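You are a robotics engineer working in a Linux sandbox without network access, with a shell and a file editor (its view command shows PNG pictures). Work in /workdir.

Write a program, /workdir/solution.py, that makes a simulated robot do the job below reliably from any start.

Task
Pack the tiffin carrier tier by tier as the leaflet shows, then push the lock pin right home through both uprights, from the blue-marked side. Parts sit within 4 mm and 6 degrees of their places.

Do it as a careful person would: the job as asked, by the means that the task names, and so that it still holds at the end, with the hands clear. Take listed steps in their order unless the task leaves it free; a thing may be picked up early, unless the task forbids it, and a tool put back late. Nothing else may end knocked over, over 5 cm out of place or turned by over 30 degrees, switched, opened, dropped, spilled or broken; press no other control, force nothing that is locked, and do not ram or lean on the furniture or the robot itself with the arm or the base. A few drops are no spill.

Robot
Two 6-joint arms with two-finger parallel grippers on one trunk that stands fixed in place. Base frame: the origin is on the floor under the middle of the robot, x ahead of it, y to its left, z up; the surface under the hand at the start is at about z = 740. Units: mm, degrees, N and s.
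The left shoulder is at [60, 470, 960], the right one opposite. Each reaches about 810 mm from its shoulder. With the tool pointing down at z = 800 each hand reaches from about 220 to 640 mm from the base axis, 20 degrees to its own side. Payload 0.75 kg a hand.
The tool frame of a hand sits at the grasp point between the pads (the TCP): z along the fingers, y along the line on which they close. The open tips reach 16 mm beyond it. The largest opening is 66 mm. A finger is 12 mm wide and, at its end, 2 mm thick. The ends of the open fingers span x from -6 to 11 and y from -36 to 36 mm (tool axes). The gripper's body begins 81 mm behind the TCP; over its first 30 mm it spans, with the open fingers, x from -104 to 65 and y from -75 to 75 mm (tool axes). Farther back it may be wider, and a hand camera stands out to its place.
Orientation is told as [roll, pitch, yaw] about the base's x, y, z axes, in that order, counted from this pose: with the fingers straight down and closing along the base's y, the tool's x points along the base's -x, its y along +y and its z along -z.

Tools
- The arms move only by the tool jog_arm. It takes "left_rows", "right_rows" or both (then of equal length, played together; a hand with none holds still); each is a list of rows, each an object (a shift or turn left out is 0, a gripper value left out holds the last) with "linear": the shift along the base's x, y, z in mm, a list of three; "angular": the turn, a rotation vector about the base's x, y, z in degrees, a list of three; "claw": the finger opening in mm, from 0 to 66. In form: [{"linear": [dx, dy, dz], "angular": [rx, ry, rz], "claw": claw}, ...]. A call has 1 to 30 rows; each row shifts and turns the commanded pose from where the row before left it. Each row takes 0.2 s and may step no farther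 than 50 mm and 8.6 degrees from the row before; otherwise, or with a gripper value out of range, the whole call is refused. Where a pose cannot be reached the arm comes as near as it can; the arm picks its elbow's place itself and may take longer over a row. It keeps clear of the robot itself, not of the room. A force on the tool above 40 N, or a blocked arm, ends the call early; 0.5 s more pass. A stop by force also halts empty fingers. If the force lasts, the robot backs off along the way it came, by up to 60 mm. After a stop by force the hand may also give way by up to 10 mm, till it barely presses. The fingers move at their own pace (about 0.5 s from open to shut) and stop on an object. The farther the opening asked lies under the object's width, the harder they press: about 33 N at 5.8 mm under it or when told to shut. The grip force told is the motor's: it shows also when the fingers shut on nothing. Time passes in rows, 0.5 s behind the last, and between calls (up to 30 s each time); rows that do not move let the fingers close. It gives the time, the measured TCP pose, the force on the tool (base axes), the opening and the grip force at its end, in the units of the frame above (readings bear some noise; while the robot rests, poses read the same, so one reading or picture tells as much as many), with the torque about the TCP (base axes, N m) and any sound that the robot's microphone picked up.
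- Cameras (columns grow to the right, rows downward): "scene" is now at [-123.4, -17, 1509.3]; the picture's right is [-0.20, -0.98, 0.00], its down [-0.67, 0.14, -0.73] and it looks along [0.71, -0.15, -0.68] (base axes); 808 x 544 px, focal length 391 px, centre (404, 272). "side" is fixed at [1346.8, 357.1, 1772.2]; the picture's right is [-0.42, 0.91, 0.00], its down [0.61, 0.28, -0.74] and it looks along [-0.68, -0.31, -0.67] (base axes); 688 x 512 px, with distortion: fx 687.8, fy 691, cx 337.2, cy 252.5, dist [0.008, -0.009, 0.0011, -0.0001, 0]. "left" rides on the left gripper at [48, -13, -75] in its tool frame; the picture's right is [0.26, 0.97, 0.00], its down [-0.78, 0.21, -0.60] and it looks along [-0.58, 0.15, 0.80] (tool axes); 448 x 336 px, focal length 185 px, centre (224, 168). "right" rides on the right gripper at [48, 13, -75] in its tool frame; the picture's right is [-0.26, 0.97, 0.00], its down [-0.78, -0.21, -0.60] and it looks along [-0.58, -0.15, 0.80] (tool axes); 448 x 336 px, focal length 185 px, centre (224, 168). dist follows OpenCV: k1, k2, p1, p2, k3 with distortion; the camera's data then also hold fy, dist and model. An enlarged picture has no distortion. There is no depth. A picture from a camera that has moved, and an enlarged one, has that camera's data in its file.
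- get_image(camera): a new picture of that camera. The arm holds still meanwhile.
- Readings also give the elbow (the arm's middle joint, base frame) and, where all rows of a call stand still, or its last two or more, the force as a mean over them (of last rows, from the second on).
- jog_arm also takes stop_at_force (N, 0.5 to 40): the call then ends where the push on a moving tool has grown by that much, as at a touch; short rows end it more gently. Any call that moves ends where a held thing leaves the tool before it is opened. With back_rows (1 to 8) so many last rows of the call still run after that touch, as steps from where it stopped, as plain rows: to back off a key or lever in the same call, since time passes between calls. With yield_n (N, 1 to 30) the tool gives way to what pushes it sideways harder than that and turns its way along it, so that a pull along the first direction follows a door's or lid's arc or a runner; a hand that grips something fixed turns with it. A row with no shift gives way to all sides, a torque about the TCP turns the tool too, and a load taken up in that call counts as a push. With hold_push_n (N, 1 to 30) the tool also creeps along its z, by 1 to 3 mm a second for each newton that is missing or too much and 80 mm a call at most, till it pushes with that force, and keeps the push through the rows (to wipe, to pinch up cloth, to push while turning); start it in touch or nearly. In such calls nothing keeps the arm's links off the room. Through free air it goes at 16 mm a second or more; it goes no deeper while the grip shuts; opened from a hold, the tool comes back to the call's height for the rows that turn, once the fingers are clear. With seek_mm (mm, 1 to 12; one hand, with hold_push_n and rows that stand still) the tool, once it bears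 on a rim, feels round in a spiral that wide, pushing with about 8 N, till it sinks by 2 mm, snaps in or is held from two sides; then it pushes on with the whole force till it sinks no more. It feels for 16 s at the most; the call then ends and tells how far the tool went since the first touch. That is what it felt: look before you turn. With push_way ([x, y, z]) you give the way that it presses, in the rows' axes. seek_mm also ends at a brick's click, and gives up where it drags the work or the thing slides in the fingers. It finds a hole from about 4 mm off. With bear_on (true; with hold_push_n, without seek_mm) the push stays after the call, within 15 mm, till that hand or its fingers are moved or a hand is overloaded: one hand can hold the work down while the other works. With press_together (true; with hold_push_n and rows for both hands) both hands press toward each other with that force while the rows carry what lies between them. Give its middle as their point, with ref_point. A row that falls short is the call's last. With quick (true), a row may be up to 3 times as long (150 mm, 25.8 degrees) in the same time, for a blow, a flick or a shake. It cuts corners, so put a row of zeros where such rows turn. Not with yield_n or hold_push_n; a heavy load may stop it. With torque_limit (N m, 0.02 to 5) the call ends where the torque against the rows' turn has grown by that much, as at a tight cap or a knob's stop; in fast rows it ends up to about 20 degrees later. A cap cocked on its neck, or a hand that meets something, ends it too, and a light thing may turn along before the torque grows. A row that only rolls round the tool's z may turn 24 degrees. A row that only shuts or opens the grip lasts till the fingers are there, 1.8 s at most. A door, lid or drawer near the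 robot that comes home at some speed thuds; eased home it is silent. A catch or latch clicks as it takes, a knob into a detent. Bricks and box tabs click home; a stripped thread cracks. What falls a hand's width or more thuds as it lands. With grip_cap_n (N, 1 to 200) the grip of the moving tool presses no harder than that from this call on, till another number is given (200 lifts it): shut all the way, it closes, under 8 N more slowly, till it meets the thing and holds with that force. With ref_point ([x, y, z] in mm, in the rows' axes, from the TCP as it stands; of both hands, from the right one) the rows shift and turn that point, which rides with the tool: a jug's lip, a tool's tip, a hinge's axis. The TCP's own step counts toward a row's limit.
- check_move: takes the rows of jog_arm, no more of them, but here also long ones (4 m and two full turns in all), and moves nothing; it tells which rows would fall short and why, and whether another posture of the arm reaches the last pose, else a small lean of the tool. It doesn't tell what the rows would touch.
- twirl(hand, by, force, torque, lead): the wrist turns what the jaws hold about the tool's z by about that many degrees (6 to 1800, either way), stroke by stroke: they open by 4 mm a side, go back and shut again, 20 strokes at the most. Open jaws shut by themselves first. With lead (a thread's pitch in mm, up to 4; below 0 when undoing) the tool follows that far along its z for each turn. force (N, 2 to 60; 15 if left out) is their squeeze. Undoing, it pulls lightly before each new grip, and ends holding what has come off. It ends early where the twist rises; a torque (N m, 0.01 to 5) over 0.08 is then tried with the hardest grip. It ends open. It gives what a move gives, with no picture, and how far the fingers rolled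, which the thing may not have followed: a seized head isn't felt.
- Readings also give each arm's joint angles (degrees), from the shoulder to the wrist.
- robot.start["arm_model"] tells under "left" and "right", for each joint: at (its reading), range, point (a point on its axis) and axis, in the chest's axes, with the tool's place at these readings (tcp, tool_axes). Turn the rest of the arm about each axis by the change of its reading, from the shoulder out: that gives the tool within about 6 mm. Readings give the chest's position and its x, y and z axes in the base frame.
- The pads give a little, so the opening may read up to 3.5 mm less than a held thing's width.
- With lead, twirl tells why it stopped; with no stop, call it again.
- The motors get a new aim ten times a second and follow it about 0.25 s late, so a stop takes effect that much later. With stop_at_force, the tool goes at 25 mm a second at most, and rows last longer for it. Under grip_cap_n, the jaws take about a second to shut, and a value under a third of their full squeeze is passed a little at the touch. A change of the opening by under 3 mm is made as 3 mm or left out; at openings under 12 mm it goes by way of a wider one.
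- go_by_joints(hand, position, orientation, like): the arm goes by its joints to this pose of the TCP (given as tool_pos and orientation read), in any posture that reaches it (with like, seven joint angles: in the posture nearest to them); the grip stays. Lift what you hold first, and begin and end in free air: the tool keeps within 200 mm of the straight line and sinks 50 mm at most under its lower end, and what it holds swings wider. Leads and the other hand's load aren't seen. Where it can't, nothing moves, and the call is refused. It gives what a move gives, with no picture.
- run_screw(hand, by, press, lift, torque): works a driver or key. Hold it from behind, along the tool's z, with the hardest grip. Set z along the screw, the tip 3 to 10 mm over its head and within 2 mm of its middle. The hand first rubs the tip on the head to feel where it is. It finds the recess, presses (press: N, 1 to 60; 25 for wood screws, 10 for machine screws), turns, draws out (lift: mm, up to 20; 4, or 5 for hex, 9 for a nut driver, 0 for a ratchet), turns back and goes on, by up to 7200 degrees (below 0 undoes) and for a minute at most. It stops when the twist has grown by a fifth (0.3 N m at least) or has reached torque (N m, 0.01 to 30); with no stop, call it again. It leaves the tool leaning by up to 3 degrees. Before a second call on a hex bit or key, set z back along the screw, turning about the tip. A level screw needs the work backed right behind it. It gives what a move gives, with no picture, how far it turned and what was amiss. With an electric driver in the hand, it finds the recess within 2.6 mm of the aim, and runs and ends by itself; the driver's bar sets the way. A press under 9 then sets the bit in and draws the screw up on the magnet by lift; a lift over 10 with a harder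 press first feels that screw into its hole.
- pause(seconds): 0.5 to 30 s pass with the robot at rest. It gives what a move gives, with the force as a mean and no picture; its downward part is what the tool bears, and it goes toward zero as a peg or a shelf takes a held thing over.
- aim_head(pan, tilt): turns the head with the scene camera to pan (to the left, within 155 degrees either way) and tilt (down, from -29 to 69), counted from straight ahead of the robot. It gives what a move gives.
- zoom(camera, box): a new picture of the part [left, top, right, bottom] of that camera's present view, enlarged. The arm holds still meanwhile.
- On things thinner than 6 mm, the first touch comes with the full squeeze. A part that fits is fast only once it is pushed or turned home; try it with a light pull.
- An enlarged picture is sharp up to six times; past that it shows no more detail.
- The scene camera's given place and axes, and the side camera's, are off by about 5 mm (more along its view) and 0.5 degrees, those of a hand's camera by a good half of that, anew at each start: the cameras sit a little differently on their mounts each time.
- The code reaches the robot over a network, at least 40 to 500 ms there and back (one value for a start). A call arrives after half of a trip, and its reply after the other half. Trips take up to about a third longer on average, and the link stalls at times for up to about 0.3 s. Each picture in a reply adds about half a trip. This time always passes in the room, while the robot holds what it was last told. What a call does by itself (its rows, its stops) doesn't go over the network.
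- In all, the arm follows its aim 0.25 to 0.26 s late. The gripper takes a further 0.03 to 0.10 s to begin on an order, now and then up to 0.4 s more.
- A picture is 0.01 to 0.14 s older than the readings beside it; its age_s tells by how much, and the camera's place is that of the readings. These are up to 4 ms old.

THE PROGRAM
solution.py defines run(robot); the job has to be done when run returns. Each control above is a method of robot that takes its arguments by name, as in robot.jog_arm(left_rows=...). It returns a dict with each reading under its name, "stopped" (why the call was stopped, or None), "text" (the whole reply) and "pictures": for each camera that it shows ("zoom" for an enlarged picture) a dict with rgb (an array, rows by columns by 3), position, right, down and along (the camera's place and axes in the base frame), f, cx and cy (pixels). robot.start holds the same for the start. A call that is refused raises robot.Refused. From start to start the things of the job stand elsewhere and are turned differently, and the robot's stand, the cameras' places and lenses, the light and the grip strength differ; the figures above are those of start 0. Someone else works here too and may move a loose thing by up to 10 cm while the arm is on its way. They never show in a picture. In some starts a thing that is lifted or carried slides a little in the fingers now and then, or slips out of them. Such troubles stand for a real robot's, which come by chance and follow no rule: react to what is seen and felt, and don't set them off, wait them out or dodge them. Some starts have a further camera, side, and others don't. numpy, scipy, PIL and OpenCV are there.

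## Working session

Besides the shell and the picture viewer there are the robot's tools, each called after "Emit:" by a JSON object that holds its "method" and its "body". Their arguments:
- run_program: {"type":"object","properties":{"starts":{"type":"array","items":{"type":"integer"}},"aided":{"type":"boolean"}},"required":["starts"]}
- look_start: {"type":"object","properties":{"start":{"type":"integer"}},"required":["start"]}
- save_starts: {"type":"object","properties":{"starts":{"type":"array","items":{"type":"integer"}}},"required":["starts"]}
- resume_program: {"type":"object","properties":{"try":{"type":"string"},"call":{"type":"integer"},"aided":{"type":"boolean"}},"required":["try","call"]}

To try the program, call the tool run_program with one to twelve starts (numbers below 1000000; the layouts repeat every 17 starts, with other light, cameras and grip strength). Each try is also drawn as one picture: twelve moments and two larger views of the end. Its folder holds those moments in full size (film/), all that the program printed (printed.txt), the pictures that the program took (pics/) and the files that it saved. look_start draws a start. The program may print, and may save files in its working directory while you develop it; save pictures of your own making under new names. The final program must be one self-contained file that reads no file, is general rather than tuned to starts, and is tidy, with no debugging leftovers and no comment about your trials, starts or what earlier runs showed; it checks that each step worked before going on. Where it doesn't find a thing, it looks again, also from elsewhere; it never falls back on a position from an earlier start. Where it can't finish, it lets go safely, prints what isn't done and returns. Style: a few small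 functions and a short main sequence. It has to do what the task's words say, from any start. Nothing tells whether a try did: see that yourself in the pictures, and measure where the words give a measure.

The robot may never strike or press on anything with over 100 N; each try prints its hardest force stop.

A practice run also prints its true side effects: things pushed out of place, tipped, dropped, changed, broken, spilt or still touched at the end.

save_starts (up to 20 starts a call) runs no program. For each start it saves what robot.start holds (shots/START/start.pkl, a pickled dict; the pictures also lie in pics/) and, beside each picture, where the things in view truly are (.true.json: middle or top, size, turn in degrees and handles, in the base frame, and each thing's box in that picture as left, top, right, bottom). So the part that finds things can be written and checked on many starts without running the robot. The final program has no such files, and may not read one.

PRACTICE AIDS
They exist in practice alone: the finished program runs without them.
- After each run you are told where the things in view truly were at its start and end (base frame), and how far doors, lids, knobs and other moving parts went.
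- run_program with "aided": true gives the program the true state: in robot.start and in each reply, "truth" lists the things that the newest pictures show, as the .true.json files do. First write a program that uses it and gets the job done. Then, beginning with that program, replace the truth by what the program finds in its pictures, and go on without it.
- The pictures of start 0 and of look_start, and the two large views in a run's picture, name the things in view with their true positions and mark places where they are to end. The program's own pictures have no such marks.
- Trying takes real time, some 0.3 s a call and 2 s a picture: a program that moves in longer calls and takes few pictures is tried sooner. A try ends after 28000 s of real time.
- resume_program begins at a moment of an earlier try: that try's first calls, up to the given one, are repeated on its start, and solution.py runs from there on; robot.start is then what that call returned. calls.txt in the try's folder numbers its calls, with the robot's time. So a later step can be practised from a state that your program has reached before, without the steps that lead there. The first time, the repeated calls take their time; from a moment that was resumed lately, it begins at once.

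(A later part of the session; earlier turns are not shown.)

```bash
cd /workdir && python3 dev/drift.py; cat src/e_task.py
```

```text
385
last 3.9 first 3.9 believed 2.0 drift 0.0 chutney pot 043_start126
last 3.4 first 3.4 believed 2.2 drift 0.0 chutney pot 031_start70
last 3.2 first 2.4 believed 0.9 drift 1.0 rice box 034_start111
last 3.2 first 3.2 believed 2.6 drift 0.0 chutney pot 032_start80
last 3.0 first 3.0 believed 0.6 drift 0.0 chutney pot 043_start150
last 2.8 first 1.9 believed 1.6 drift 1.0 rice box 040_start122
last 2.7 first 2.7 believed 2.1 drift 0.0 curry box 043_start131
last 2.7 first 2.7 believed 1.3 drift 0.0 curry box 032_start86
last 2.6 first 2.6 believed 1.3 drift 0.0 chutney pot 034_start111
last 2.6 first 2.6 believed 1.7 drift 0.0 chutney pot 032_start72
last 2.5 first 2.5 believed 1.6 drift 0.0 rice box 032_start83
last 2.4 first 2.4 believed 1.9 drift 0.0 chutney pot 032_start87
last 2.4 first 2.4 believed 1.0 drift 0.0 chutney pot 032_start79
last 2.4 first 2.4 believed 0.8 drift 0.0 curry box 032_start83
last 2.3 first 2.3 believed 1.0 drift 0.0 rice box 034_start103
last 2.3 first 2.3 believed 1.6 drift 0.0 rice box 031_start73
last 2.2 first 2.2 believed 0.8 drift 0.0 rice box 040_start123
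last 2.2 first 2.2 believed 1.3 drift 0.0 rice box 040_start121
last 2.2 first 2.2 believed 1.8 drift 0.0 chutney pot 031_start69
last 2.2 first 2.2 believed 1.6 drift 0.0 chutney pot 032_start86
last 2.2 first 3.2 believed 2.2 drift 1.0 chutney pot 032_start79
last 2.2 first 2.2 believed 1.9 drift 0.0 chutney pot 043_start124
box 193 [[1.0, 1.8, 2.7], [1.0, 1.8, 2.5], [0.8, 1.4, 2.1], [0.0, 0.0, 1.4]]
pot 192 [[1.0, 2.0, 3.2], [1.0, 2.0, 3.2], [0.8, 1.5, 2.2], [0.0, 0.0, 2.2]]


# ------------------------------------------------------------------- planning

# A seat is a pose on a holder (None is the table). The pauses are distances on the way in.
Seat = namedtuple('Seat', 'holder place pauses cost')
Plan = namedtuple('Plan', 'cost arm part grip seat')
BACK_OFF, HOVER, LIFT, ABOVE_FRAME = 75, 35, 25, UPRIGHT_TOP + 12
SEAT_Z = {GREEN.name: 4.0, YELLOW.name: 47.0, RED.name: 90.0, LID.name: 133.0}
PIN_HOME = pose(UPRIGHT_X + 1.5 + PIN_HEAD, 0, HOLE_Z, rz=180)
PIN_CLEAR, PIN_BEFORE_HOLES, PIN_THROUGH = 176, (160, 22), 12
PIN_PAUSES = (PIN_CLEAR, 160, 147, 100, 50, 22, 10, 9)
LEAFLET = (GREEN, RICE, YELLOW, POT, RED, CURRY, LID, PIN)


def seat_pose(seat, part, distance=0):
    place = seat.holder.pose() @ seat.place if seat.holder else seat.place
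    return place @ pose(x=-distance) if part.kind is PIN and seat.holder else pose(z=distance) @ place


def seats_for(cell, kind):
    """The free places for this kind of part. Those in a tier make up for half of that tier's offset."""
    if kind is PIN:
        return [Seat(cell.frame, PIN_HOME, PIN_PAUSES, 0)]
    if kind.name in SEAT_Z:
        holder, z = cell.frame, SEAT_Z[kind.name]
        places = [pose(z=z, rz=angle) for angle in range(0, 360, 15 if kind is LID else 180)]
    else:
        holder = cell.packed(*TIERS)[-1]
        z = SEAT_Z[holder.kind.name] + FLOOR_Z
        places = [pose(rz=angle) @ pose(0, BOX_KNOB_Y + 0.3, FLOOR_Z) for angle in (0, 180)]
    if kind is POT:
        places = [pose(x, y, FLOOR_Z, rz=angle) for x, y, angle in product((24, -24), (24, -24), range(0, 360, 15))]
    halfway = pose(*position(inv(holder.pose()) @ cell.frame.pose())[:2] / 2)
    entry = ABOVE_FRAME - z
    pauses = (entry, entry - 20, 14) if kind in TIERS else (entry, 48, 22)
    taken = [position(inv(holder.pose()) @ part.pose()) for part in cell.packed(kind)]
    free = [place for place in places if all(norm(position(place) - other) > 20 for other in taken)]
    return [Seat(holder, halfway @ place, pauses, 0) for place in free]


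def table_seats(cell, part, cost, rest=0, movable=()):
    """Free places on the bare table, with any heading, the cheapest first."""
    room = cell.view.room([part, *movable], obstacles(cell, part, *movable))
    places = TableView.GRID[::4, ::4][room[::4, ::4] > part.kind.blob[0]]
    if not len(places):
        return []
    frames = poses([(*place, TABLE, 0, 0, angle) for place in places for angle in range(-180, 180, 15)])
    frames = frames @ part.shape.resting(rest)
    outline = part.shape.points[::len(part.shape.points) // 80]
    gaps = room[cell.view.cells(apply(frames, outline))].min(1)
    costs = np.where(gaps > 8, cost(frames) + (np.maximum(20 - gaps, 0) / 9) ** 2, np.inf)
    order = np.argsort(costs)[:np.isfinite(costs).sum()]
    return [Seat(None, frames[i], (40, 20), costs[i]) for i in np.r_[order[:100], order[100::len(order) // 600 + 1]]]


def obstacles(cell, *ignored):
    """Points on all things but these parts."""
    return np.vstack([cell.fences] + [apply(part.pose(), part.shape.points)
                                      for part in cell.known() if part not in ignored])


def clearance(arm, tool, opening, points):
    """The room that the gripper and forearm have from the points, the boards and the robot's trunk."""
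    hand = hand_shape(round(opening))
    near = apply(inv(tool), points)
    near = near[(abs(near - (-25, 0, -110)) < (115, 100, 150)).all(1)]
    _, fore, _, _ = links(arm.shoulder, np.nan_to_num(arm.joints_at(tool)))
    along = apply(inv(fore), points)
    along[:, 0] -= np.clip(along[:, 0], 0, FOREARM)
    x, _, z = apply(tool, hand.corners[hand.corners[:, 2] < 0]).min(0)
    return min(hand.distance(near), norm(along, axis=1).min(initial=np.inf) - 40, z - TABLE - 9, x - TRUNK_X)


def crowding(arm, tools, opening, points):
    """A cost for too little room at these tool poses."""
    room = 10
    for tool in tools:
        room = min(room, clearance(arm, tool, opening, points))
        if room < 1:
            return np.inf
    return ((10 - room) / 3.5) ** 2


def backed_off(tools, distance):
    """Tool poses drawn back so far, midway between straight up and along the fingers, in the plane of the pads."""
    way = (0, 0, 1) - tools[..., :3, 2] - tools[..., 2:3, 1] * tools[..., :3, 1]
    return poses(np.concatenate([distance * way / norm(way, axis=-1, keepdims=True), 0 * way], -1)) @ tools


def taking_strain(arm, tools):
    """The strain of taking a part with these tool poses; more at the edge of the range, and where it just failed."""
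    def total(reserve):
        at, lifted, backed = (arm.strain(stage, reserve)
                              for stage in (tools, pose(z=LIFT) @ tools, backed_off(tools, BACK_OFF)))
        return np.maximum(at, lifted) + 0.2 * backed

    failed = sum(norm(position((tools - miss) @ arm.camera.mount), axis=-1) < 30 for miss in arm.misses)
    return np.minimum(total(1), total(0.3) + 6) + 6 * failed


def taking_crowding(plan, points):
    tools = [backed_off(plan.part.pose() @ plan.grip.tool, distance) for distance in (0, 30, BACK_OFF)]
    return crowding(plan.arm, tools + [pose(z=70) @ tools[-1]], plan.grip.width + 16, points)


def putting_crowding(plan, points):
    entry, near, home = (seat_pose(plan.seat, plan.part, distance) @ plan.grip.tool
                         for distance in plan.seat.pauses[:2] + (0,))
    tools = [home, *between(home, near, 28), *between(near, plan.arm.within_reach(entry, 0.7), 40)]
    return crowding(plan.arm, tools, plan.grip.width + 10, points)


def swing(arm, starts, ends):
    """About how far a load tilts on the way between these tool poses, as a leaning hand rolls round."""
    roll = np.radians(arm.joints_at(ends)[..., 5] - arm.joints_at(starts)[..., 5])
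    return np.degrees(np.arccos(np.clip(-starts[..., 2, 2], -1, 1))) * (1 - np.cos(roll / 2))


def options(arm, part, seats, taking):
    """All plans within this arm's reach; their cost leaves out the room around the hand."""
    in_hand = taking and part.holder is arm
    grips = part.kind.grips + part.kind.fallen_grips * part.fallen
    if in_hand:
        grips = [Grip(inv(part.pose()) @ arm.pose(), part.held_width, 0)]
    tools, _, costs = map(np.array, zip(*grips))
    if taking and not in_hand:
        costs = costs + taking_strain(arm, part.pose() @ tools)
    usable = np.flatnonzero(np.isfinite(costs))
    if not seats or not len(usable):
        return []
    costs, tools = costs[usable, None] + [seat.cost for seat in seats], tools[usable, None]
    for share in (0, 1):
        ends = np.array([seat_pose(seat, part, seat.pauses[1] * share) for seat in seats]) @ tools
        costs = costs + arm.strain(ends, reserve=0.4 if in_hand else 1) / 2
    if part.kind is FRAME:
        costs[swing(arm, part.pose() @ tools, ends) > (20 if in_hand else 18)] = np.inf
    return [Plan(costs[g, s], arm, part, grips[usable[g]], seats[s]) for g, s in np.argwhere(np.isfinite(costs))]


def choose(cell, parts, seats, arms=None, taking=True):
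    """The least awkward way to take one of the parts to one of the seats, or None."""
    plans = [plan for part in parts for arm in arms or ([part.holder] if part.holder else cell.arms)
             for plan in options(arm, part, seats, taking)]
    points = {part: obstacles(cell, part) for part in parts}
    best, limit, known = None, np.inf, {}
    for plan in sorted(plans, key=lambda plan: plan.cost):
        cost = plan.cost
        if cost > limit:
            break
        ends = [(taking_crowding, plan.part.pose())] * (taking and not plan.part.holder)
        for crowded, place in ends + [(putting_crowding, seat_pose(plan.seat, plan.part))]:
            key = crowded, plan.arm, plan.part, ((place @ plan.grip.tool).round(2) + 0).tobytes()
            if cost < limit:
                known[key] = known[key] if key in known else crowded(plan, points[plan.part])
                cost += known[key]
        if cost < limit:
            best, limit = plan._replace(cost=cost), cost - 0.1
    return best


def aside(cell, parts, cost, rests=(0,)):
    """The best way to put one of the parts on a free spot of the table, or None."""
    plans = [choose(cell, [part], table_seats(cell, part, cost, rest)) for part, rest in product(parts, rests)]
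    return min(filter(None, plans), key=lambda plan: plan.cost, default=None)


def out_of_way(cell, parts, frame):
    """The best way to stand one of the parts well off this place of the frame, yet near it."""
    return aside(cell, parts, lambda frames: np.where(apart(frames, frame) < 170, np.inf,
                                                      ((apart(frames, frame) - 260) / 80) ** 2))


def frame_cost(cell, frames):
    """How hard packing is with the frame here: both arms have to reach it, the right one its blue side."""
    left, right = (apart(frames, arm.stand()) for arm in cell.arms)
    turned = abs((heading(frames) + 105 + 180) % 360 - 180)
    pin_entry_x = (frames @ pose(x=260))[..., 0, 3]
    excess = [(left - 580) / 25, (right - 525) / 25, (turned - 15) / 12, (205 - pin_entry_x) / 12]
    return (np.maximum(excess, 0) ** 2).sum(0)


def frame_plan(cell):
    """A move towards having the empty frame where it is easy to pack, or None if it can stay."""
    def in_way(frames):
        return np.array([apart(frames, part.pose()) < 85 + part.shape.radius for part in small])

    frame, held, small = cell.frame, cell.held(), cell.known(RICE, CURRY, POT)
    stands = frame is not held and lean(frame.pose()) < 2
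    worth = frame_cost(cell, frame.pose()) - 2 - 2 * frame.moves if stands else np.inf
    if worth < 0:
        return None
    if frame is not held:
        seats = table_seats(cell, frame, lambda frames: frame_cost(cell, frames) + 1.5 * in_way(frames).sum(0),
                            movable=small)
        if not seats or seats[0].cost > worth:
            return None
        blocking = [held] if held else [part for part, blocks in zip(small, in_way(seats[0].place)) if blocks]
        plan = out_of_way(cell, blocking, seats[0].place)
        if plan or held:
            return plan
    seats = table_seats(cell, frame, lambda frames: frame_cost(cell, frames))
    return choose(cell, [frame], [seat for seat in seats if seat.cost < worth])


def righting_plan(cell, parts):
    """The way to tip a fallen part until it sinks onto its foot, or else to lay it with its knob towards an arm."""
    def cost(frames):
        middle, knob = (np.array([apart(frames @ pose(z=z), arm.stand()) for arm in cell.arms]) for z in (0, 100))
        return (((middle - 430) / 80) ** 2 + (knob - middle + 100) / 40).min(0)

    return next(filter(None, (aside(cell, parts, cost, (rest, -rest)) for rest in (38, 90, 145))), None)


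def packing_plan(cell, kind):
    """The way to pack one more of this kind: straight, or by way of the table for another hand or grip."""
    def second_move(frames):
        costs = [plan.cost + taking_strain(plan.arm, frames @ plan.grip.tool) for plan in seconds]
        return np.where(apart(frames, cell.frame.pose()) < 150, np.inf, np.min(costs, axis=0))

    loose = cell.loose(kind)
    parts = [cell.held()] if cell.held() else [part for part in loose if in_frame(cell, part.pose())] or loose
    if all(part.fallen for part in parts):
        return righting_plan(cell, parts)
    parts, seats = [part for part in parts if not part.fallen], seats_for(cell, kind)
    straight = choose(cell, parts, seats)
    if straight and straight.cost < 5:
        return straight
    seconds = list(filter(None, (choose(cell, parts[:1], seats, [arm], taking=False) for arm in cell.arms)))
    detour = aside(cell, parts, second_move) if seconds else None
    if detour and (not straight or detour.cost + 2 + 3 * detour.part.moves < straight.cost):
        return detour
    return straight


def next_plan(cell, kind):
    held = cell.held()
    plan = None if cell.packed(GREEN) else frame_plan(cell)
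    if not plan and held and held.kind is not kind:
        return out_of_way(cell, [held], cell.frame.pose())
    return plan or packing_plan(cell, kind)


# --------------------------------------------------------------------- moving

def in_frame(cell, place, reach=70):
    return cell.frame.known and not cell.frame.holder and apart(place, cell.frame.pose()) < reach


def pin_gap(cell, part):
    """How far from home a pin is whose head lies about in line with the holes; infinite for anything else."""
    if not part or part.kind is not PIN or not cell.frame.known:
        return np.inf
    x, y, z = position(inv(cell.frame.pose() @ PIN_HOME) @ part.pose())
    return -x if x < 20 and np.hypot(y, z) < 30 else np.inf


def withdraw(cell, arm, lift=0):
    """Draw the hand and its load straight out of the frame; anywhere else, just lift them so far."""
    part = cell.held(arm)
    way = np.array([0.0, 0, lift])
    if in_frame(cell, arm.pose(), 110):
        lowest = part.foot()[2] if part else arm.pose()[2, 3] - FINGER_Z
        way[2] = max(lift, TABLE + ABOVE_FRAME - lowest)
    if pin_gap(cell, part) < PIN_CLEAR:
        way = position(cell.frame.pose() @ PIN_HOME @ pose(-PIN_CLEAR)) - position(part.pose())
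    if norm(way) > 8:
        arm.move(pose(*way) @ arm.pose(), step=6, free=False)


def raised(arm, tool, height):
    """The tool pose moved up so high, drawn in towards the shoulder as far as need be."""
    inward = np.r_[arm.shoulder[:2] - position(tool)[:2], 0]
    for share in (0, 0.02, 0.04, 0.06, 0.09, 0.12, 0.16, 0.2, 0.25, -0.1, -0.2):
        high = pose(*share * inward) @ pose(z=max(TABLE + height - tool[2, 3], 0)) @ tool
        if np.isfinite(arm.strain(high, reserve=0.3)):
            return high
    return tool


def arch(arm, goal, height):
    """Postures that go straight up, across at that height, and straight down to the goal."""
    up, over = raised(arm, arm.pose(), height), raised(arm, goal, height)
    path = np.vstack([arm.joints_at(between(arm.pose(), up, 20)), joint_path(*arm.joints_at(np.array([up, over]))),
                      arm.joints_at(between(over, goal, 20))])
    return path[np.isfinite(path).all(1)]


def tightness(cell, arm, path, opening):
    """A cost for the room that the hand and its load lack along a path."""
    part = cell.held(arm)
    points, cost = obstacles(cell, part), 0
    for joints in path:
        tool = arm.pose_at(joints)
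        room = clearance(arm, tool, opening, points)
        if part:
            load = tool @ inv(arm.pose()) @ part.pose()
            near = apply(inv(load), points)
            room = min(room, part.shape.distance(near[norm(near, axis=1) < part.shape.size + 25]),
                       apply(load, part.shape.corners)[:, 2].min() - TABLE)
        cost += max(22 - room, 0) + 5 * max(3 - room, 0)
    return cost


def travel(cell, arm, goal, opening=None):
    """Go to a tool pose in the lowest arch that clears all things, with the other arm parked."""
    if np.isinf(arm.strain(goal, reserve=0)):
        raise Trouble('the %s arm cannot reach that far' % arm.hand)
    withdraw(cell, arm)
    best, least = None, np.inf
    for height in (100, 140, 190, 240, 280, 320) if cell.frame.known else (320,):
        if 0.15 * height < least:
            path = arch(arm, goal, height)
            cost = 0.15 * height + tightness(cell, arm, path, max(opening or 0, arm.opening))
            if cost < least:
                best, least = path, cost
    arm.follow(best)
    if opening:
        arm.claw(opening)


def park(cell, arm):
    """Take an arm out of the head camera's way; with a load, to above where that came from."""
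    goal = pose(210, 600 * arm.side, TABLE + 350, rz=40 * arm.side) @ pose(ry=-10) @ DOWN
    if cell.held(arm):
        goal = raised(arm, arm.origin, 240 if in_frame(cell, arm.origin, 200) else 150)
    if arm.miss(goal) > 40:
        travel(cell, arm, goal)


# -------------------------------------------------------- taking and putting

def gripped(arm, part):
    """Whether the fingers have closed on something as wide as the part."""
    return max(1, part.held_width - 5) < arm.opening < part.held_width + 6


def check_hold(cell, part):
    """Measure how a part lies in the hand, where it may have slid."""
    for shift, cameras in ((0.5, [part.holder.camera]), (4, [part.holder.camera, cell.head])):
        part.loosen(shift, 2.5 * shift)
        if gripped(part.holder, part) and any([cell.look(camera, part)[0] for camera in cameras]):
            return
    if not gripped(part.holder, part) or not cell.find_swung(part):
        raise Trouble('the %s is not seen in the hand' % part.kind.name)


def reach_for(cell, arm, part, grip, distance, tolerance):
    """Look at a part from the hand, then go to that distance from the grip on it."""
    part.loosen(0.3, 0.3)
    if cell.look(arm.camera, part) != [True]:
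        cell.forget(part, refuted=distance == HOVER)
        raise Trouble('the %s is not under the hand' % part.kind.name)
    arm.settle(backed_off(part.pose() @ grip.tool, distance), tolerance)


def pick(cell, arm, part, grip):
    """Take a part. Fingers that meet something wider try again higher up; those that meet nothing, deeper."""
    part.held_width, wide, back = grip.width, grip.width + 16, 0
    park(cell, cell.arms[arm is cell.arms[0]])
    travel(cell, arm, backed_off(part.pose() @ grip.tool, BACK_OFF), opening=wide)
    if not arm.calibrated:
        cell.calibrate(arm)
    for distance in (HOVER, 0):
        reach_for(cell, arm, part, grip, distance, 3)
    for _ in range(3):
        reach_for(cell, arm, part, grip, back, 1.6)
        arm.claw(0)
        if gripped(arm, part):
            arm.origin = arm.pose()
            part.set(part.pose(), 2, holder=arm)
            if pin_gap(cell, part) > PIN_THROUGH:
                withdraw(cell, arm, LIFT)
            return check_hold(cell, part)
        back += 1.7 if arm.opening > grip.width else -1.7
        arm.claw(wide)
    raise Trouble('the %s cannot be gripped' % part.kind.name)


def take(cell, arm, part, grip):
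    """Pick a part. A miss is remembered, and a second one in a row casts doubt on the arm."""
    tool = part.pose() @ grip.tool
    try:
        pick(cell, arm, part, grip)
        arm.misses = []
    except Trouble:
        arm.oriented, arm.misses = not arm.misses, arm.misses + [tool]
        raise


def tool_for(arm, part, seat, distance):
    return seat_pose(seat, part, distance) @ inv(part.pose()) @ arm.pose()


def watch(cell, arm, part, seat, shift):
    """Measure the part against the frame and its top tier, which may all have shifted that much; True if seen."""
    marks = [cell.frame] + cell.packed(*TIERS)[-1:] if seat.holder else []
    for thing in marks[:1] + [part]:
        thing.loosen(shift, 1.5 * shift)
    things = marks + [part]
    for thing, *seen in zip(things, cell.look(arm.camera, *things), cell.look(cell.head, *things)):
        if marks and not any(seen) and (thing is part or False in seen):
            raise Trouble('the %s is not where it was expected' % thing.kind.name)
    return any(seen)


def line_up(cell, arm, part, seat, distance, tolerance):
    """Bring the held part to a point on its way in, looking until it is there or is seen to push the carrier.

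    Tells whether it came near enough.
    """
    start = seat_pose(seat, part)
    for look in range(5):
        goal = tool_for(arm, part, seat, distance)
        points = apply(inv(arm.pose()) @ part.pose(), part.shape.corners[::7])
        way = position(seat_pose(seat, part, 1)) - position(seat_pose(seat, part))
        miss = arm.miss(goal, points, way)
        if miss < 1.3 * tolerance or look == 4 or np.isinf(arm.strain(goal, reserve=0.1)):
            return miss < 3 * tolerance
        arm.settle(goal, tolerance, points, way, step=2.5 if part.kind is PIN else 6)
        watch(cell, arm, part, seat, 0.3)
        if apart(seat_pose(seat, part), start) > 4.5:
            return False


def seated(part, seat, sideways, along):
    off = twist(seat_pose(seat, part), part.pose()) * part.kind.freedom
    if part.kind is PIN:
        return abs(off[0]) < 0.6 * along and norm(off[1:3]) < 4 and norm(off[3:]) < 2.5
    return norm(off[:2]) < sideways and abs(off[2]) < along and norm(off[3:5]) < along and abs(off[5]) < 4.5


def bedded(part, seat):
    """The part's pose, laid flat on its seat."""
    return seat_pose(seat, part) @ level(inv(seat_pose(seat, part)) @ part.pose(), 0)


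def go_home(cell, arm, part, seat):
    """Go the last stretch, with another go if the part sticks. The pin is pushed; the others are eased in.

    Tells whether the part hangs so close over its seat that it will sink flat onto it.
    """
    for goes_left in (2, 1, 0):
        line_up(cell, arm, part, seat, seat.pauses[-1], 1.2)
        arm.move(tool_for(arm, part, seat, -4 if part.kind is PIN else 2), step=2.5, free=part.kind is not PIN)
        watch(cell, arm, part, seat, 1)
        if seated(part, seat, sideways=6, along=3.5 if part.kind is PIN and goes_left else 8):
            return part.kind is not PIN and line_up(cell, arm, part, seat, 2.5, 1.0)
        arm.move(tool_for(arm, part, seat, seat.pauses[-1]), step=4, free=False)
    raise Trouble('the %s does not go home' % part.kind.name)


def let_go(cell, arm, part):
    """Open as wide as there is room, and lift the hand off the part."""
    points = obstacles(cell, part)
    openings = [min(part.held_width + spare, 66) for spare in (18, 14, 10, 7)]
    arm.claw(next((wide for wide in openings if clearance(arm, arm.pose(), wide, points) > 2.5), openings[-1]))
    clear = backed_off(arm.pose(), 45) if part.fallen else pose(z=45) @ arm.pose()
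    if part.kind is FRAME or part.fallen and lean(part.pose()) < FALLEN_LEAN:
        part.set(level(part.pose(), TABLE), (6 if part.fallen else 2.5) * FLAT)
    else:
        part.set(part.pose(), 2.5)
    part.moves += 1
    arm.move(clear, step=5, free=False)


def set_down(cell, arm, part, seat, blind=False):
    """Stand the held part on the table; if blind, whether or not it is seen on the way."""
    cell.stale = True
    travel(cell, arm, arm.within_reach(tool_for(arm, part, seat, seat.pauses[0]), 0.7))
    for distance in (seat.pauses[1], seat.pauses[1] / 2, -2.5):
        if not watch(cell, arm, part, seat, 1.5) and not blind:
            raise Trouble('the %s has moved in the hand' % part.kind.name)
        arm.move(tool_for(arm, part, seat, distance), step=4, free=distance > 0)
    let_go(cell, arm, part)
    watch(cell, arm, part, seat, 1)


def bring_in(cell, arm, part, seat):
    """Carry the held part to the carrier and lead it most of the way in."""
    def entry(higher):
        return arm.within_reach(pose(z=higher) @ tool_for(arm, part, seat, seat.pauses[0]), 0.7)

    travel(cell, arm, entry(30 if part.kind is PIN else 0))
    check_hold(cell, part)
    watch(cell, arm, part, seat, 0.5)
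    arm.settle(entry(0), 3)
    for distance in seat.pauses[1:-1]:
        if not line_up(cell, arm, part, seat, distance, 1 if part.kind is PIN and distance in PIN_BEFORE_HOLES else 2):
            raise Trouble('the %s cannot be lined up' % part.kind.name)


def put_in(cell, arm, part, seat):
    """Pack the held part. It counts as packed once it is seen in its seat with the hand off it."""
    if pin_gap(cell, part) > PIN_THROUGH:
        bring_in(cell, arm, part, seat)
    sinks_flat = go_home(cell, arm, part, seat)
    let_go(cell, arm, part)
    if sinks_flat:
        part.set(bedded(part, seat), 2.5 * FLAT)
    watch(cell, arm, part, seat, 0.7)
    if not seated(part, seat, sideways=min(2.1 + 0.3 * part.moves, 3.2), along=3.5):
        raise Trouble('the %s is not seated' % part.kind.name)
    part.set(part.pose() if part.kind is PIN else bedded(part, seat), 0.8 * FLAT, seat.holder)


def unload(cell, part):
    """Free the hand without a drop: on a free spot of the table, else where the part came from."""
    arm = part.holder
    if arm.opening < 1:
        return part.lose()
    plan = cell.view and out_of_way(cell, [part], cell.frame.pose())
    if plan:
        return set_down(cell, arm, part, plan.seat, blind=True)
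    cell.stale = True
    travel(cell, arm, pose(z=LIFT) @ arm.origin)
    arm.move(arm.origin, step=4, free=False)
    let_go(cell, arm, part)


# ------------------------------------------------------------------- the task

def regroup(cell):
    """Make sure of what is in the hand, take the arms aside and look over the table."""
    if cell.held():
        try:
            check_hold(cell, cell.held())
        except Trouble:
            unload(cell, cell.held())
    for arm in cell.arms:
        park(cell, arm)
    cell.survey()


def lookouts(cell, arm):
    """Take a free hand from one place above its half of the table to the next."""
    for x, y in ((300, 430), (400, 160), (450, 430), (300, 130)):
        lookout = pose(x, y * arm.side, TABLE + 290, rz=-20 * arm.side) @ DOWN
        travel(cell, arm, arm.within_reach(lookout, 0.7), opening=60)
        yield arm.camera


def orient(cell, arm):
    """Learn afresh how far off an arm is, from parts that it sees at two places."""
    arm.unlearn()
    arm.oriented, cell.stale, places = True, True, 0
    for _ in lookouts(cell, arm):
        places += cell.register(arm) > 0
        if places == 2:
            break


def search_for(cell, kind):
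    """Look closely for missing parts: with the head, then with the free hands from above the table."""
    if cell.find_all(cell.head, cell.head.overview(), kind, thorough=True):
        return
    for arm in [arm for arm in cell.arms[::-1] if not cell.held(arm)]:
        found = any(cell.find_all(camera, camera.overview(), kind, thorough=True) for camera in lookouts(cell, arm))
        park(cell, arm)
        if found:
            return
    raise Stuck('a %s is nowhere to be seen' % kind.name)


def step(cell, kind):
    """Take or put one part, on the way to having one more of this kind packed."""
    if cell.stale:
        regroup(cell)
    for arm in cell.arms:
        if not arm.oriented and not cell.held():
            return orient(cell, arm)
    for needed in filter(cell.missing, (FRAME, kind)):
        search_for(cell, needed)
    plan = next_plan(cell, kind)
    if not plan:
        if cell.held():
            unload(cell, cell.held())
        else:
            cell.forget(cell.loose(kind)[0], refuted=True)
        raise Trouble('there is no way to pack the %s' % kind.name)
    if not plan.part.holder:
        take(cell, plan.arm, plan.part, plan.grip)
    else:
        (put_in if plan.seat.holder else set_down)(cell, plan.arm, plan.part, plan.seat)


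def pack(cell, kind):
    """Pack all parts of a kind, looking anew after any trouble."""
    patience = 6 + 2 * kind.count
    for _ in range(50):
        try:
            step(cell, kind)
        except (Trouble, cell.robot.Refused) as trouble:
            print('Looking again:', trouble)
            cell.stale, patience = True, patience - 1
        if len(cell.packed(kind)) == kind.count:
            return
        if not patience:
            break
    raise Stuck('packing the %s did not work out' % kind.name)


def stand_clear(cell):
    """Set down what is still in a hand and take both arms aside."""
    for _ in range(3):
        try:
            if cell.held():
                unload(cell, cell.held())
            for arm in cell.arms:
                park(cell, arm)
            return
        except (Trouble, cell.robot.Refused) as trouble:
            print('While standing clear:', trouble)


def report(cell):
    undone = [kind.name for kind in LEAFLET if len(cell.packed(kind)) < kind.count]
    if undone:
        print('Not packed:', ', '.join(undone))
    elif False in cell.look(cell.head, cell.frame, *cell.packed(LID, PIN)):
        print('The carrier was packed and locked, but does not look so at the end.')
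    else:
        print('The carrier is packed and locked.')


def run(robot):
    cell = Cell(robot)
    try:
        for kind in LEAFLET:
            pack(cell, kind)
    except Stuck as reason:
        print('Giving up:', reason)
    stand_clear(cell)
    report(cell)
```

```bash
cd /workdir && grep -n "SEATED" runs/043_start126/log.txt | cut -c1-420; cat dev/hook.py
```

```text
238:178  300 SEATED green tier True [0.3 1.  0.4 0.3 0.1 0.5] TRUE [([356.0, -71.0, 829.0], -120.0, 0, [740.0, 919.0]), ([357.0, -71.0, 768.0], -119.0, 0, [744.0, 792.0])]
307:211  380 SEATED rice box True [ 0.8 -0.3  0.1  0.3  0.2 -0.2] TRUE [([356.0, -71.0, 829.0], -120.0, 0, [740.0, 919.0]), ([381.0, -86.0, 767.0], -120.0, 0, [750.0, 784.0])]
466:303  546 SEATED rice box True [-0.1  0.5  0.2 -0.  -0.1 -0.2] TRUE [([356.0, -71.0, 829.0], -120.0, 0, [740.0, 919.0]), ([330.0, -56.0, 767.0], 60.0, 0, [750.0, 784.0]), ([381.0, -85.0, 767.0], -120.0, 0, [750.0, 784.0])]
562:349  641 SEATED yellow tier True [-0.2 -0.2  0.   0.1 -0.  -0.2] TRUE [([356.0, -71.0, 829.0], -120.0, 0, [740.0, 919.0]), ([356.0, -71.0, 811.0], -120.0, 0, [787.0, 835.0])]
632:385  727 SEATED chutney pot True [ 0.3 -1.6  0.2  0.4 -0.  -0. ] TRUE [([356.0, -71.0, 829.0], -120.0, 0, [740.0, 919.0]), ([349.0, -39.0, 810.0], -27.0, 0, [793.0, 827.0])]
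697:415  790 SEATED chutney pot True [ 0.8 -0.7  0.1 -0.   0.4 -0.1] TRUE [([356.0, -71.0, 829.0], -120.0, 0, [740.0, 919.0]), ([349.0, -39.0, 810.0], -27.0, 0, [793.0, 827.0]), ([390.0, -63.0, 810.0], -154.0, 0, [793.0, 827.0])]
763:448  860 SEATED chutney pot True [ 1.6 -1.2 -0.   0.1 -0.   0.4] TRUE [([355.0, -71.0, 829.0], -120.0, 0, [740.0, 919.0]), ([346.0, -38.0, 810.0], -28.0, 0, [793.0, 827.0]), ([387.0, -62.0, 810.0], -154.0, 0, [793.0, 827.0]), ([360.0, -103.0, 810.0], -71.0, 0, [793.0, 827.0])]
847:488  934 SEATED chutney pot True [ 0.1 -1.   0.1  0.1  0.3 -0.2] TRUE [([355.0, -71.0, 829.0], -120.0, 0, [740.0, 919.0]), ([321.0, -78.0, 810.0], 48.0, 0, [793.0, 827.0]), ([346.0, -38.0, 810.0], -28.0, 0, [793.0, 827.0]), ([387.0, -62.0, 810.0], -154.0, 0, [793.0, 827.0]), ([360.0, -103.0, 810.0], -71.0, 0, [793.0, 827.0])]
920:523 1012 SEATED red tier True [ 0.2 -0.5  0.2 -0.2  0.2  0.1] TRUE [([355.0, -71.0, 829.0], -120.0, 0, [740.0, 919.0]), ([354.0, -71.0, 854.0], -120.0, 0, [830.0, 878.0])]
1009:567 1096 SEATED curry box True [ 0.2 -0.1  0.1 -0.4 -0.1 -0.4] TRUE [([355.0, -71.0, 829.0], -120.0, 0, [740.0, 919.0]), ([380.0, -86.0, 853.0], -120.0, 0, [836.0, 870.0])]
1094:607 1165 SEATED curry box True [ 1.2  0.5  0.2  0.1 -0.2 -0. ] TRUE [([355.0, -71.0, 829.0], -120.0, 0, [740.0, 919.0]), ([329.0, -55.0, 853.0], 60.0, 0, [836.0, 870.0]), ([380.0, -86.0, 853.0], -120.0, 0, [836.0, 870.0])]
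1204:665 1283 SEATED lid True [ 0.7  0.1  0.3 -0.  -0.3  0.1] TRUE [([355.0, -71.0, 829.0], -120.0, 0, [740.0, 919.0]), ([356.0, -71.0, 886.0], -102.0, 0, [873.0, 899.0])]
1327:722 1396 SEATED lock pin True [-0.2  1.1 -1.5  0.1 -0.1  0. ] TRUE [([355.0, -70.0, 829.0], -120.0, 0, [740.0, 919.0]), ([351.0, -75.0, 903.0], -152.0, 90, [891.0, 915.0])]


# ---- development logging
import time as _time, traceback as _tb, pickle as _pk, builtins as _bi
np.set_printoptions(precision=1,suppress=True,linewidth=220)
_L=open('log.txt','w'); _S=dict(n=0,truth={},pic=None,t=0,data=None,cell=None,fits=[],draw=[])
def _log(*a): _bi.print('%3d %4.0f'%(_S['n'],_S['t']),*a,file=_L,flush=True)
def print(*a): _log('PRINT',*a); _bi.print(_S['n'],*a)
_N={'frame':'tiffin frame','lid':'tiffin lid'}
def _true(part):
    T=part.pose(); k=part.kind; c=T@np.r_[{'frame':(0,0,89.5),'lid':(0,0,13),'rice box':(0,3.1,17),'curry box':(0,3.1,17),'chutney pot':(0,0,17),'lock pin':(78,0,0)}.get(k.name,(0,0,24)),1]
    ts=_S['truth'].get(_N.get(k.name,k.name))
    if not ts: return 'at %s h%.0f l%.0f'%(position(T),heading(T),lean(T))
    t=min(ts,key=lambda t:norm(t['centre']-c[:3])); m=180 if 'tier' in k.name else 360
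    return 'err %s h%.1f l%.1f/%d'%(c[:3]-t['centre'],((heading(T)-t['yaw']+m/2)%m-m/2)*(k.turn>1),lean(T),t['tilt'])
def _flush():
    if _S['data'] is None: return
    im=_S['data']['rgb'].astype(float); im=np.ascontiguousarray((np.clip(im/max(np.percentile(im,98),1),0,1)**.8*255).astype(np.uint8))
    if _S['draw']:
        for u,ok in _S['draw']:
            for p in u-.5: cv2.circle(im,tuple(int(v) for v in np.round(p*16)),14,(255,0,255) if ok else (0,255,255),-1,cv2.LINE_AA,4)
        cv2.putText(im,str(_S['pic']),(4,18),0,.6,(255,255,0),2); cv2.imwrite('o%04d.jpg'%_S['pic'],im[...,::-1],[1,80])
    _S['draw']=[]; _S['data']=None
class _Robot:
    def __init__(s,r): s.r=r; s.start=r.start; s.Refused=r.Refused
    def __getattr__(s,name):
        def f(**k):
            r=getattr(s.r,name)(**k); _S['n']+=1; _S['t']=r.get('t',_S['t'])
            if r.get('truth'):
                d={}
                for t in r['truth']: d.setdefault(t['name'],[]).append(t)
                _S['truth'].update(d)
            if r['pictures'] and name in('zoom','get_image'):
                _flush(); _S['data']=list(r['pictures'].values())[0]; _S['pic']=_S['n']
            if name=='jog_arm':
                ex=[l for l in r['text'].split('\n') if not l.startswith(('left_','right_','chest','head','t:','left j','right j','taken'))]
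                if ex: _log('TEXT',ex)
                h='left' if 'left_rows' in k else 'right'; _S['F']=r[h+'_force']
            return r
        return f
def _wrap(obj,name,before=None,after=None):
    f=obj[name] if isinstance(obj,dict) else getattr(obj,name)
    def g(*a,**k):
        if before: before(*a,**k)
        r=f(*a,**k)
        if after: after(r,*a,**k)
        return r
    obj.__setitem__(name,g) if isinstance(obj,dict) else setattr(obj,name,g)
_G=globals()
_fs=fit_shape
def fit_shape(picture,shape,start,spread,blockers,solid=True):
    r=_fs(picture,shape,start,spread,blockers,solid)
    _S['fits'].append((r,picture,shape,start,spread,blockers,solid)); return r
def _show(tag,ok,part=None,camera=None):
    F=_S['fits']; _S['fits']=[]
    if not F: return
    r,pic,shape,start,spread,blockers,solid=max(F,key=lambda f:f[0].score)
    P,_=visible(pic,shape,r.pose,blockers+[(shape,r.pose)]*solid); _S['draw'].append((pic.project(apply(r.pose,P)),ok))
    _log('  ',tag,ok,'sc',' '.join('%.2f'%x for x in sorted([f[0].score for f in F])[::-1][:3]),'n',r.count,'d',twist(start,r.pose),_true(part) if part else '')
    names={id(k.shape):k.name for k in KINDS}
    _REC.append(dict(pic=_S['pic'],tag=tag,ok=ok,kind=names.get(id(shape)),start=start,spread=spread,pose=r.pose,score=r.score,blockers=[(names.get(id(s)) or s.tag,T) for s,T in blockers],truth=dict(_S['truth']),cam=camera.pose() if camera else None,f=pic.focal,c=pic.centre))
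_REC=[]
_hs=hand_shape
def hand_shape(o,f=False):
    s=_hs(o,f); s.tag=(o,f); return s
forearm_shape().tag='forearm'
def _dump(cell,name):
    st=dict(stock=[(p.known,p.known and p.pose(),p.holder and (p.holder.hand if isinstance(p.holder,Arm) else cell.stock.index(p.holder)),p.moves) for p in cell.stock],fences=cell.fences,
        arms=[(a.joints,a.opening,[cell.belief[k].copy() for k in a.keys()]) for a in cell.arms],view=cell.view and (cell.view.picture.rgb.astype(np.uint8),cell.view.picture.focal,cell.view.picture.centre,cell.view.camera,{cell.stock.index(p):np.packbits(o) for p,o in cell.view.outlines.items()}))
    _pk.dump(st,open(name,'wb'))
_wrap(Cell,'measure',after=lambda r,s,c,p,part:_show('%s/%s'%(c.name,part.kind.name),r,part,c))
_wrap(Cell,'find',after=lambda r,s,c,part,places,*a:_show('find %s %s %s x%d'%(c.name,part.kind.name,places[0],len(places)),bool(r),part if r else None,c))
_wrap(Cell,'calibrate',after=lambda r,s,arm:_show('fingers',arm.calibrated))
_wrap(Cell,'__init__',after=lambda r,s,robot:_S.update(cell=s))
_wrap(Cell,'survey',after=lambda r,s:(_log('SURVEY missing',[p.kind.name for p in s.stock if not p.known],'fences',len(s.fences)),_dump(s,'cell%04d.pkl'%_S['n'])))
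_wrap(Arm,'follow',after=lambda r,s,path,free=True:_log(' move',s.hand,len(path),'to',position(s.pose()),'miss',position(s.pose())-position(s.pose_at(path[-1])),twist(s.pose_at(path[-1]),s.pose())[3:],'q',s.joints.round(),'F',_S['F'],'o',s.opening))
_SERVO=[]
_wrap(Arm,'follow',before=lambda s,path,free=True:_S.update(b=dict(j0=s.joints.copy(),way0=s.way.copy(),trim0=s.trim.copy())),after=lambda r,s,path,free=True:_SERVO.append(dict(_S['b'],n=_S['n'],hand=s.hand,path=np.array(path),free=free,j1=s.joints.copy(),way1=s.way.copy(),aim=joints_for(s.shoulder,s.aim),held=(_S['cell'].held(s) or None) and _S['cell'].held(s).kind.name,F=_S['F'])))
_wrap(Arm,'claw',after=lambda r,s,o:_log(' claw',o,s.opening))
def _pl(p): return p and ('%.1f'%p.cost,p.part.kind.name,p.arm.hand,'lean %.0f'%(180-lean(p.grip.tool)),p.grip.width,position(p.part.pose()),position(seat_pose(p.seat,p.part)),'%.0f'%heading(seat_pose(p.seat,p.part)),'in' if p.seat.holder else 'table %.1f'%p.seat.cost)
_wrap(_G,'choose',after=lambda p,cell,parts,seats,*a,**k:_log('  choose',parts[0].kind.name,len(seats),_pl(p),k or ''))
_wrap(_G,'next_plan',before=lambda *a:_S.update(c0=_time.process_time()),after=lambda p,cell,kind:(_log('PLAN',_pl(p),'cpu %.0f'%(_time.process_time()-_S['c0'])),(not p or p.cost>5) and _dump(cell,'cell%04d.pkl'%_S['n'])))
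_wrap(_G,'tightness',after=lambda r,*a:_log('  tight %.0f'%r))
_wrap(_G,'seated',after=lambda r,part,seat,**k:_log('SEATED' if k['sideways']<6 else 'seated',part.kind.name,r,twist(seat_pose(seat,part),part.pose()),'TRUE',[(t['centre'],t['yaw'],t['tilt'],t['foot_top_z']) for n in ('tiffin frame',_N.get(part.kind.name,part.kind.name)) for t in _S['truth'].get(n,[]) if norm(t['centre'][:2]-position(part.pose())[:2])<90]))
for _n in('pick','put_in','set_down','let_go','regroup','park','line_up','unload','search_for'): _wrap(_G,_n,before=lambda *a,_n=_n,**k:_log(_n.upper(),*[x.kind.name if isinstance(x,Part) else x for x in a if isinstance(x,(Part,int,float))]))
_run=run
def run(robot):
    t0=_time.time(); c0=_time.process_time()
    try: _run(_Robot(robot))
    except BaseException:
        _log(_tb.format_exc()); _bi.print(_tb.format_exc()[-120:])
    _flush(); _pk.dump(_REC,open('rec.pkl','wb')); _pk.dump(_SERVO,open('servo.pkl','wb')); _log('END real %.0f cpu %.0f'%(_time.time()-t0,_time.process_time()-c0))
_wrap(_G,'orient',before=lambda *a:_log('ORIENT'))
_wrap(Cell,'find_swung',after=lambda r,s,p:_log('PRINT find_swung',r,_true(p)))
```

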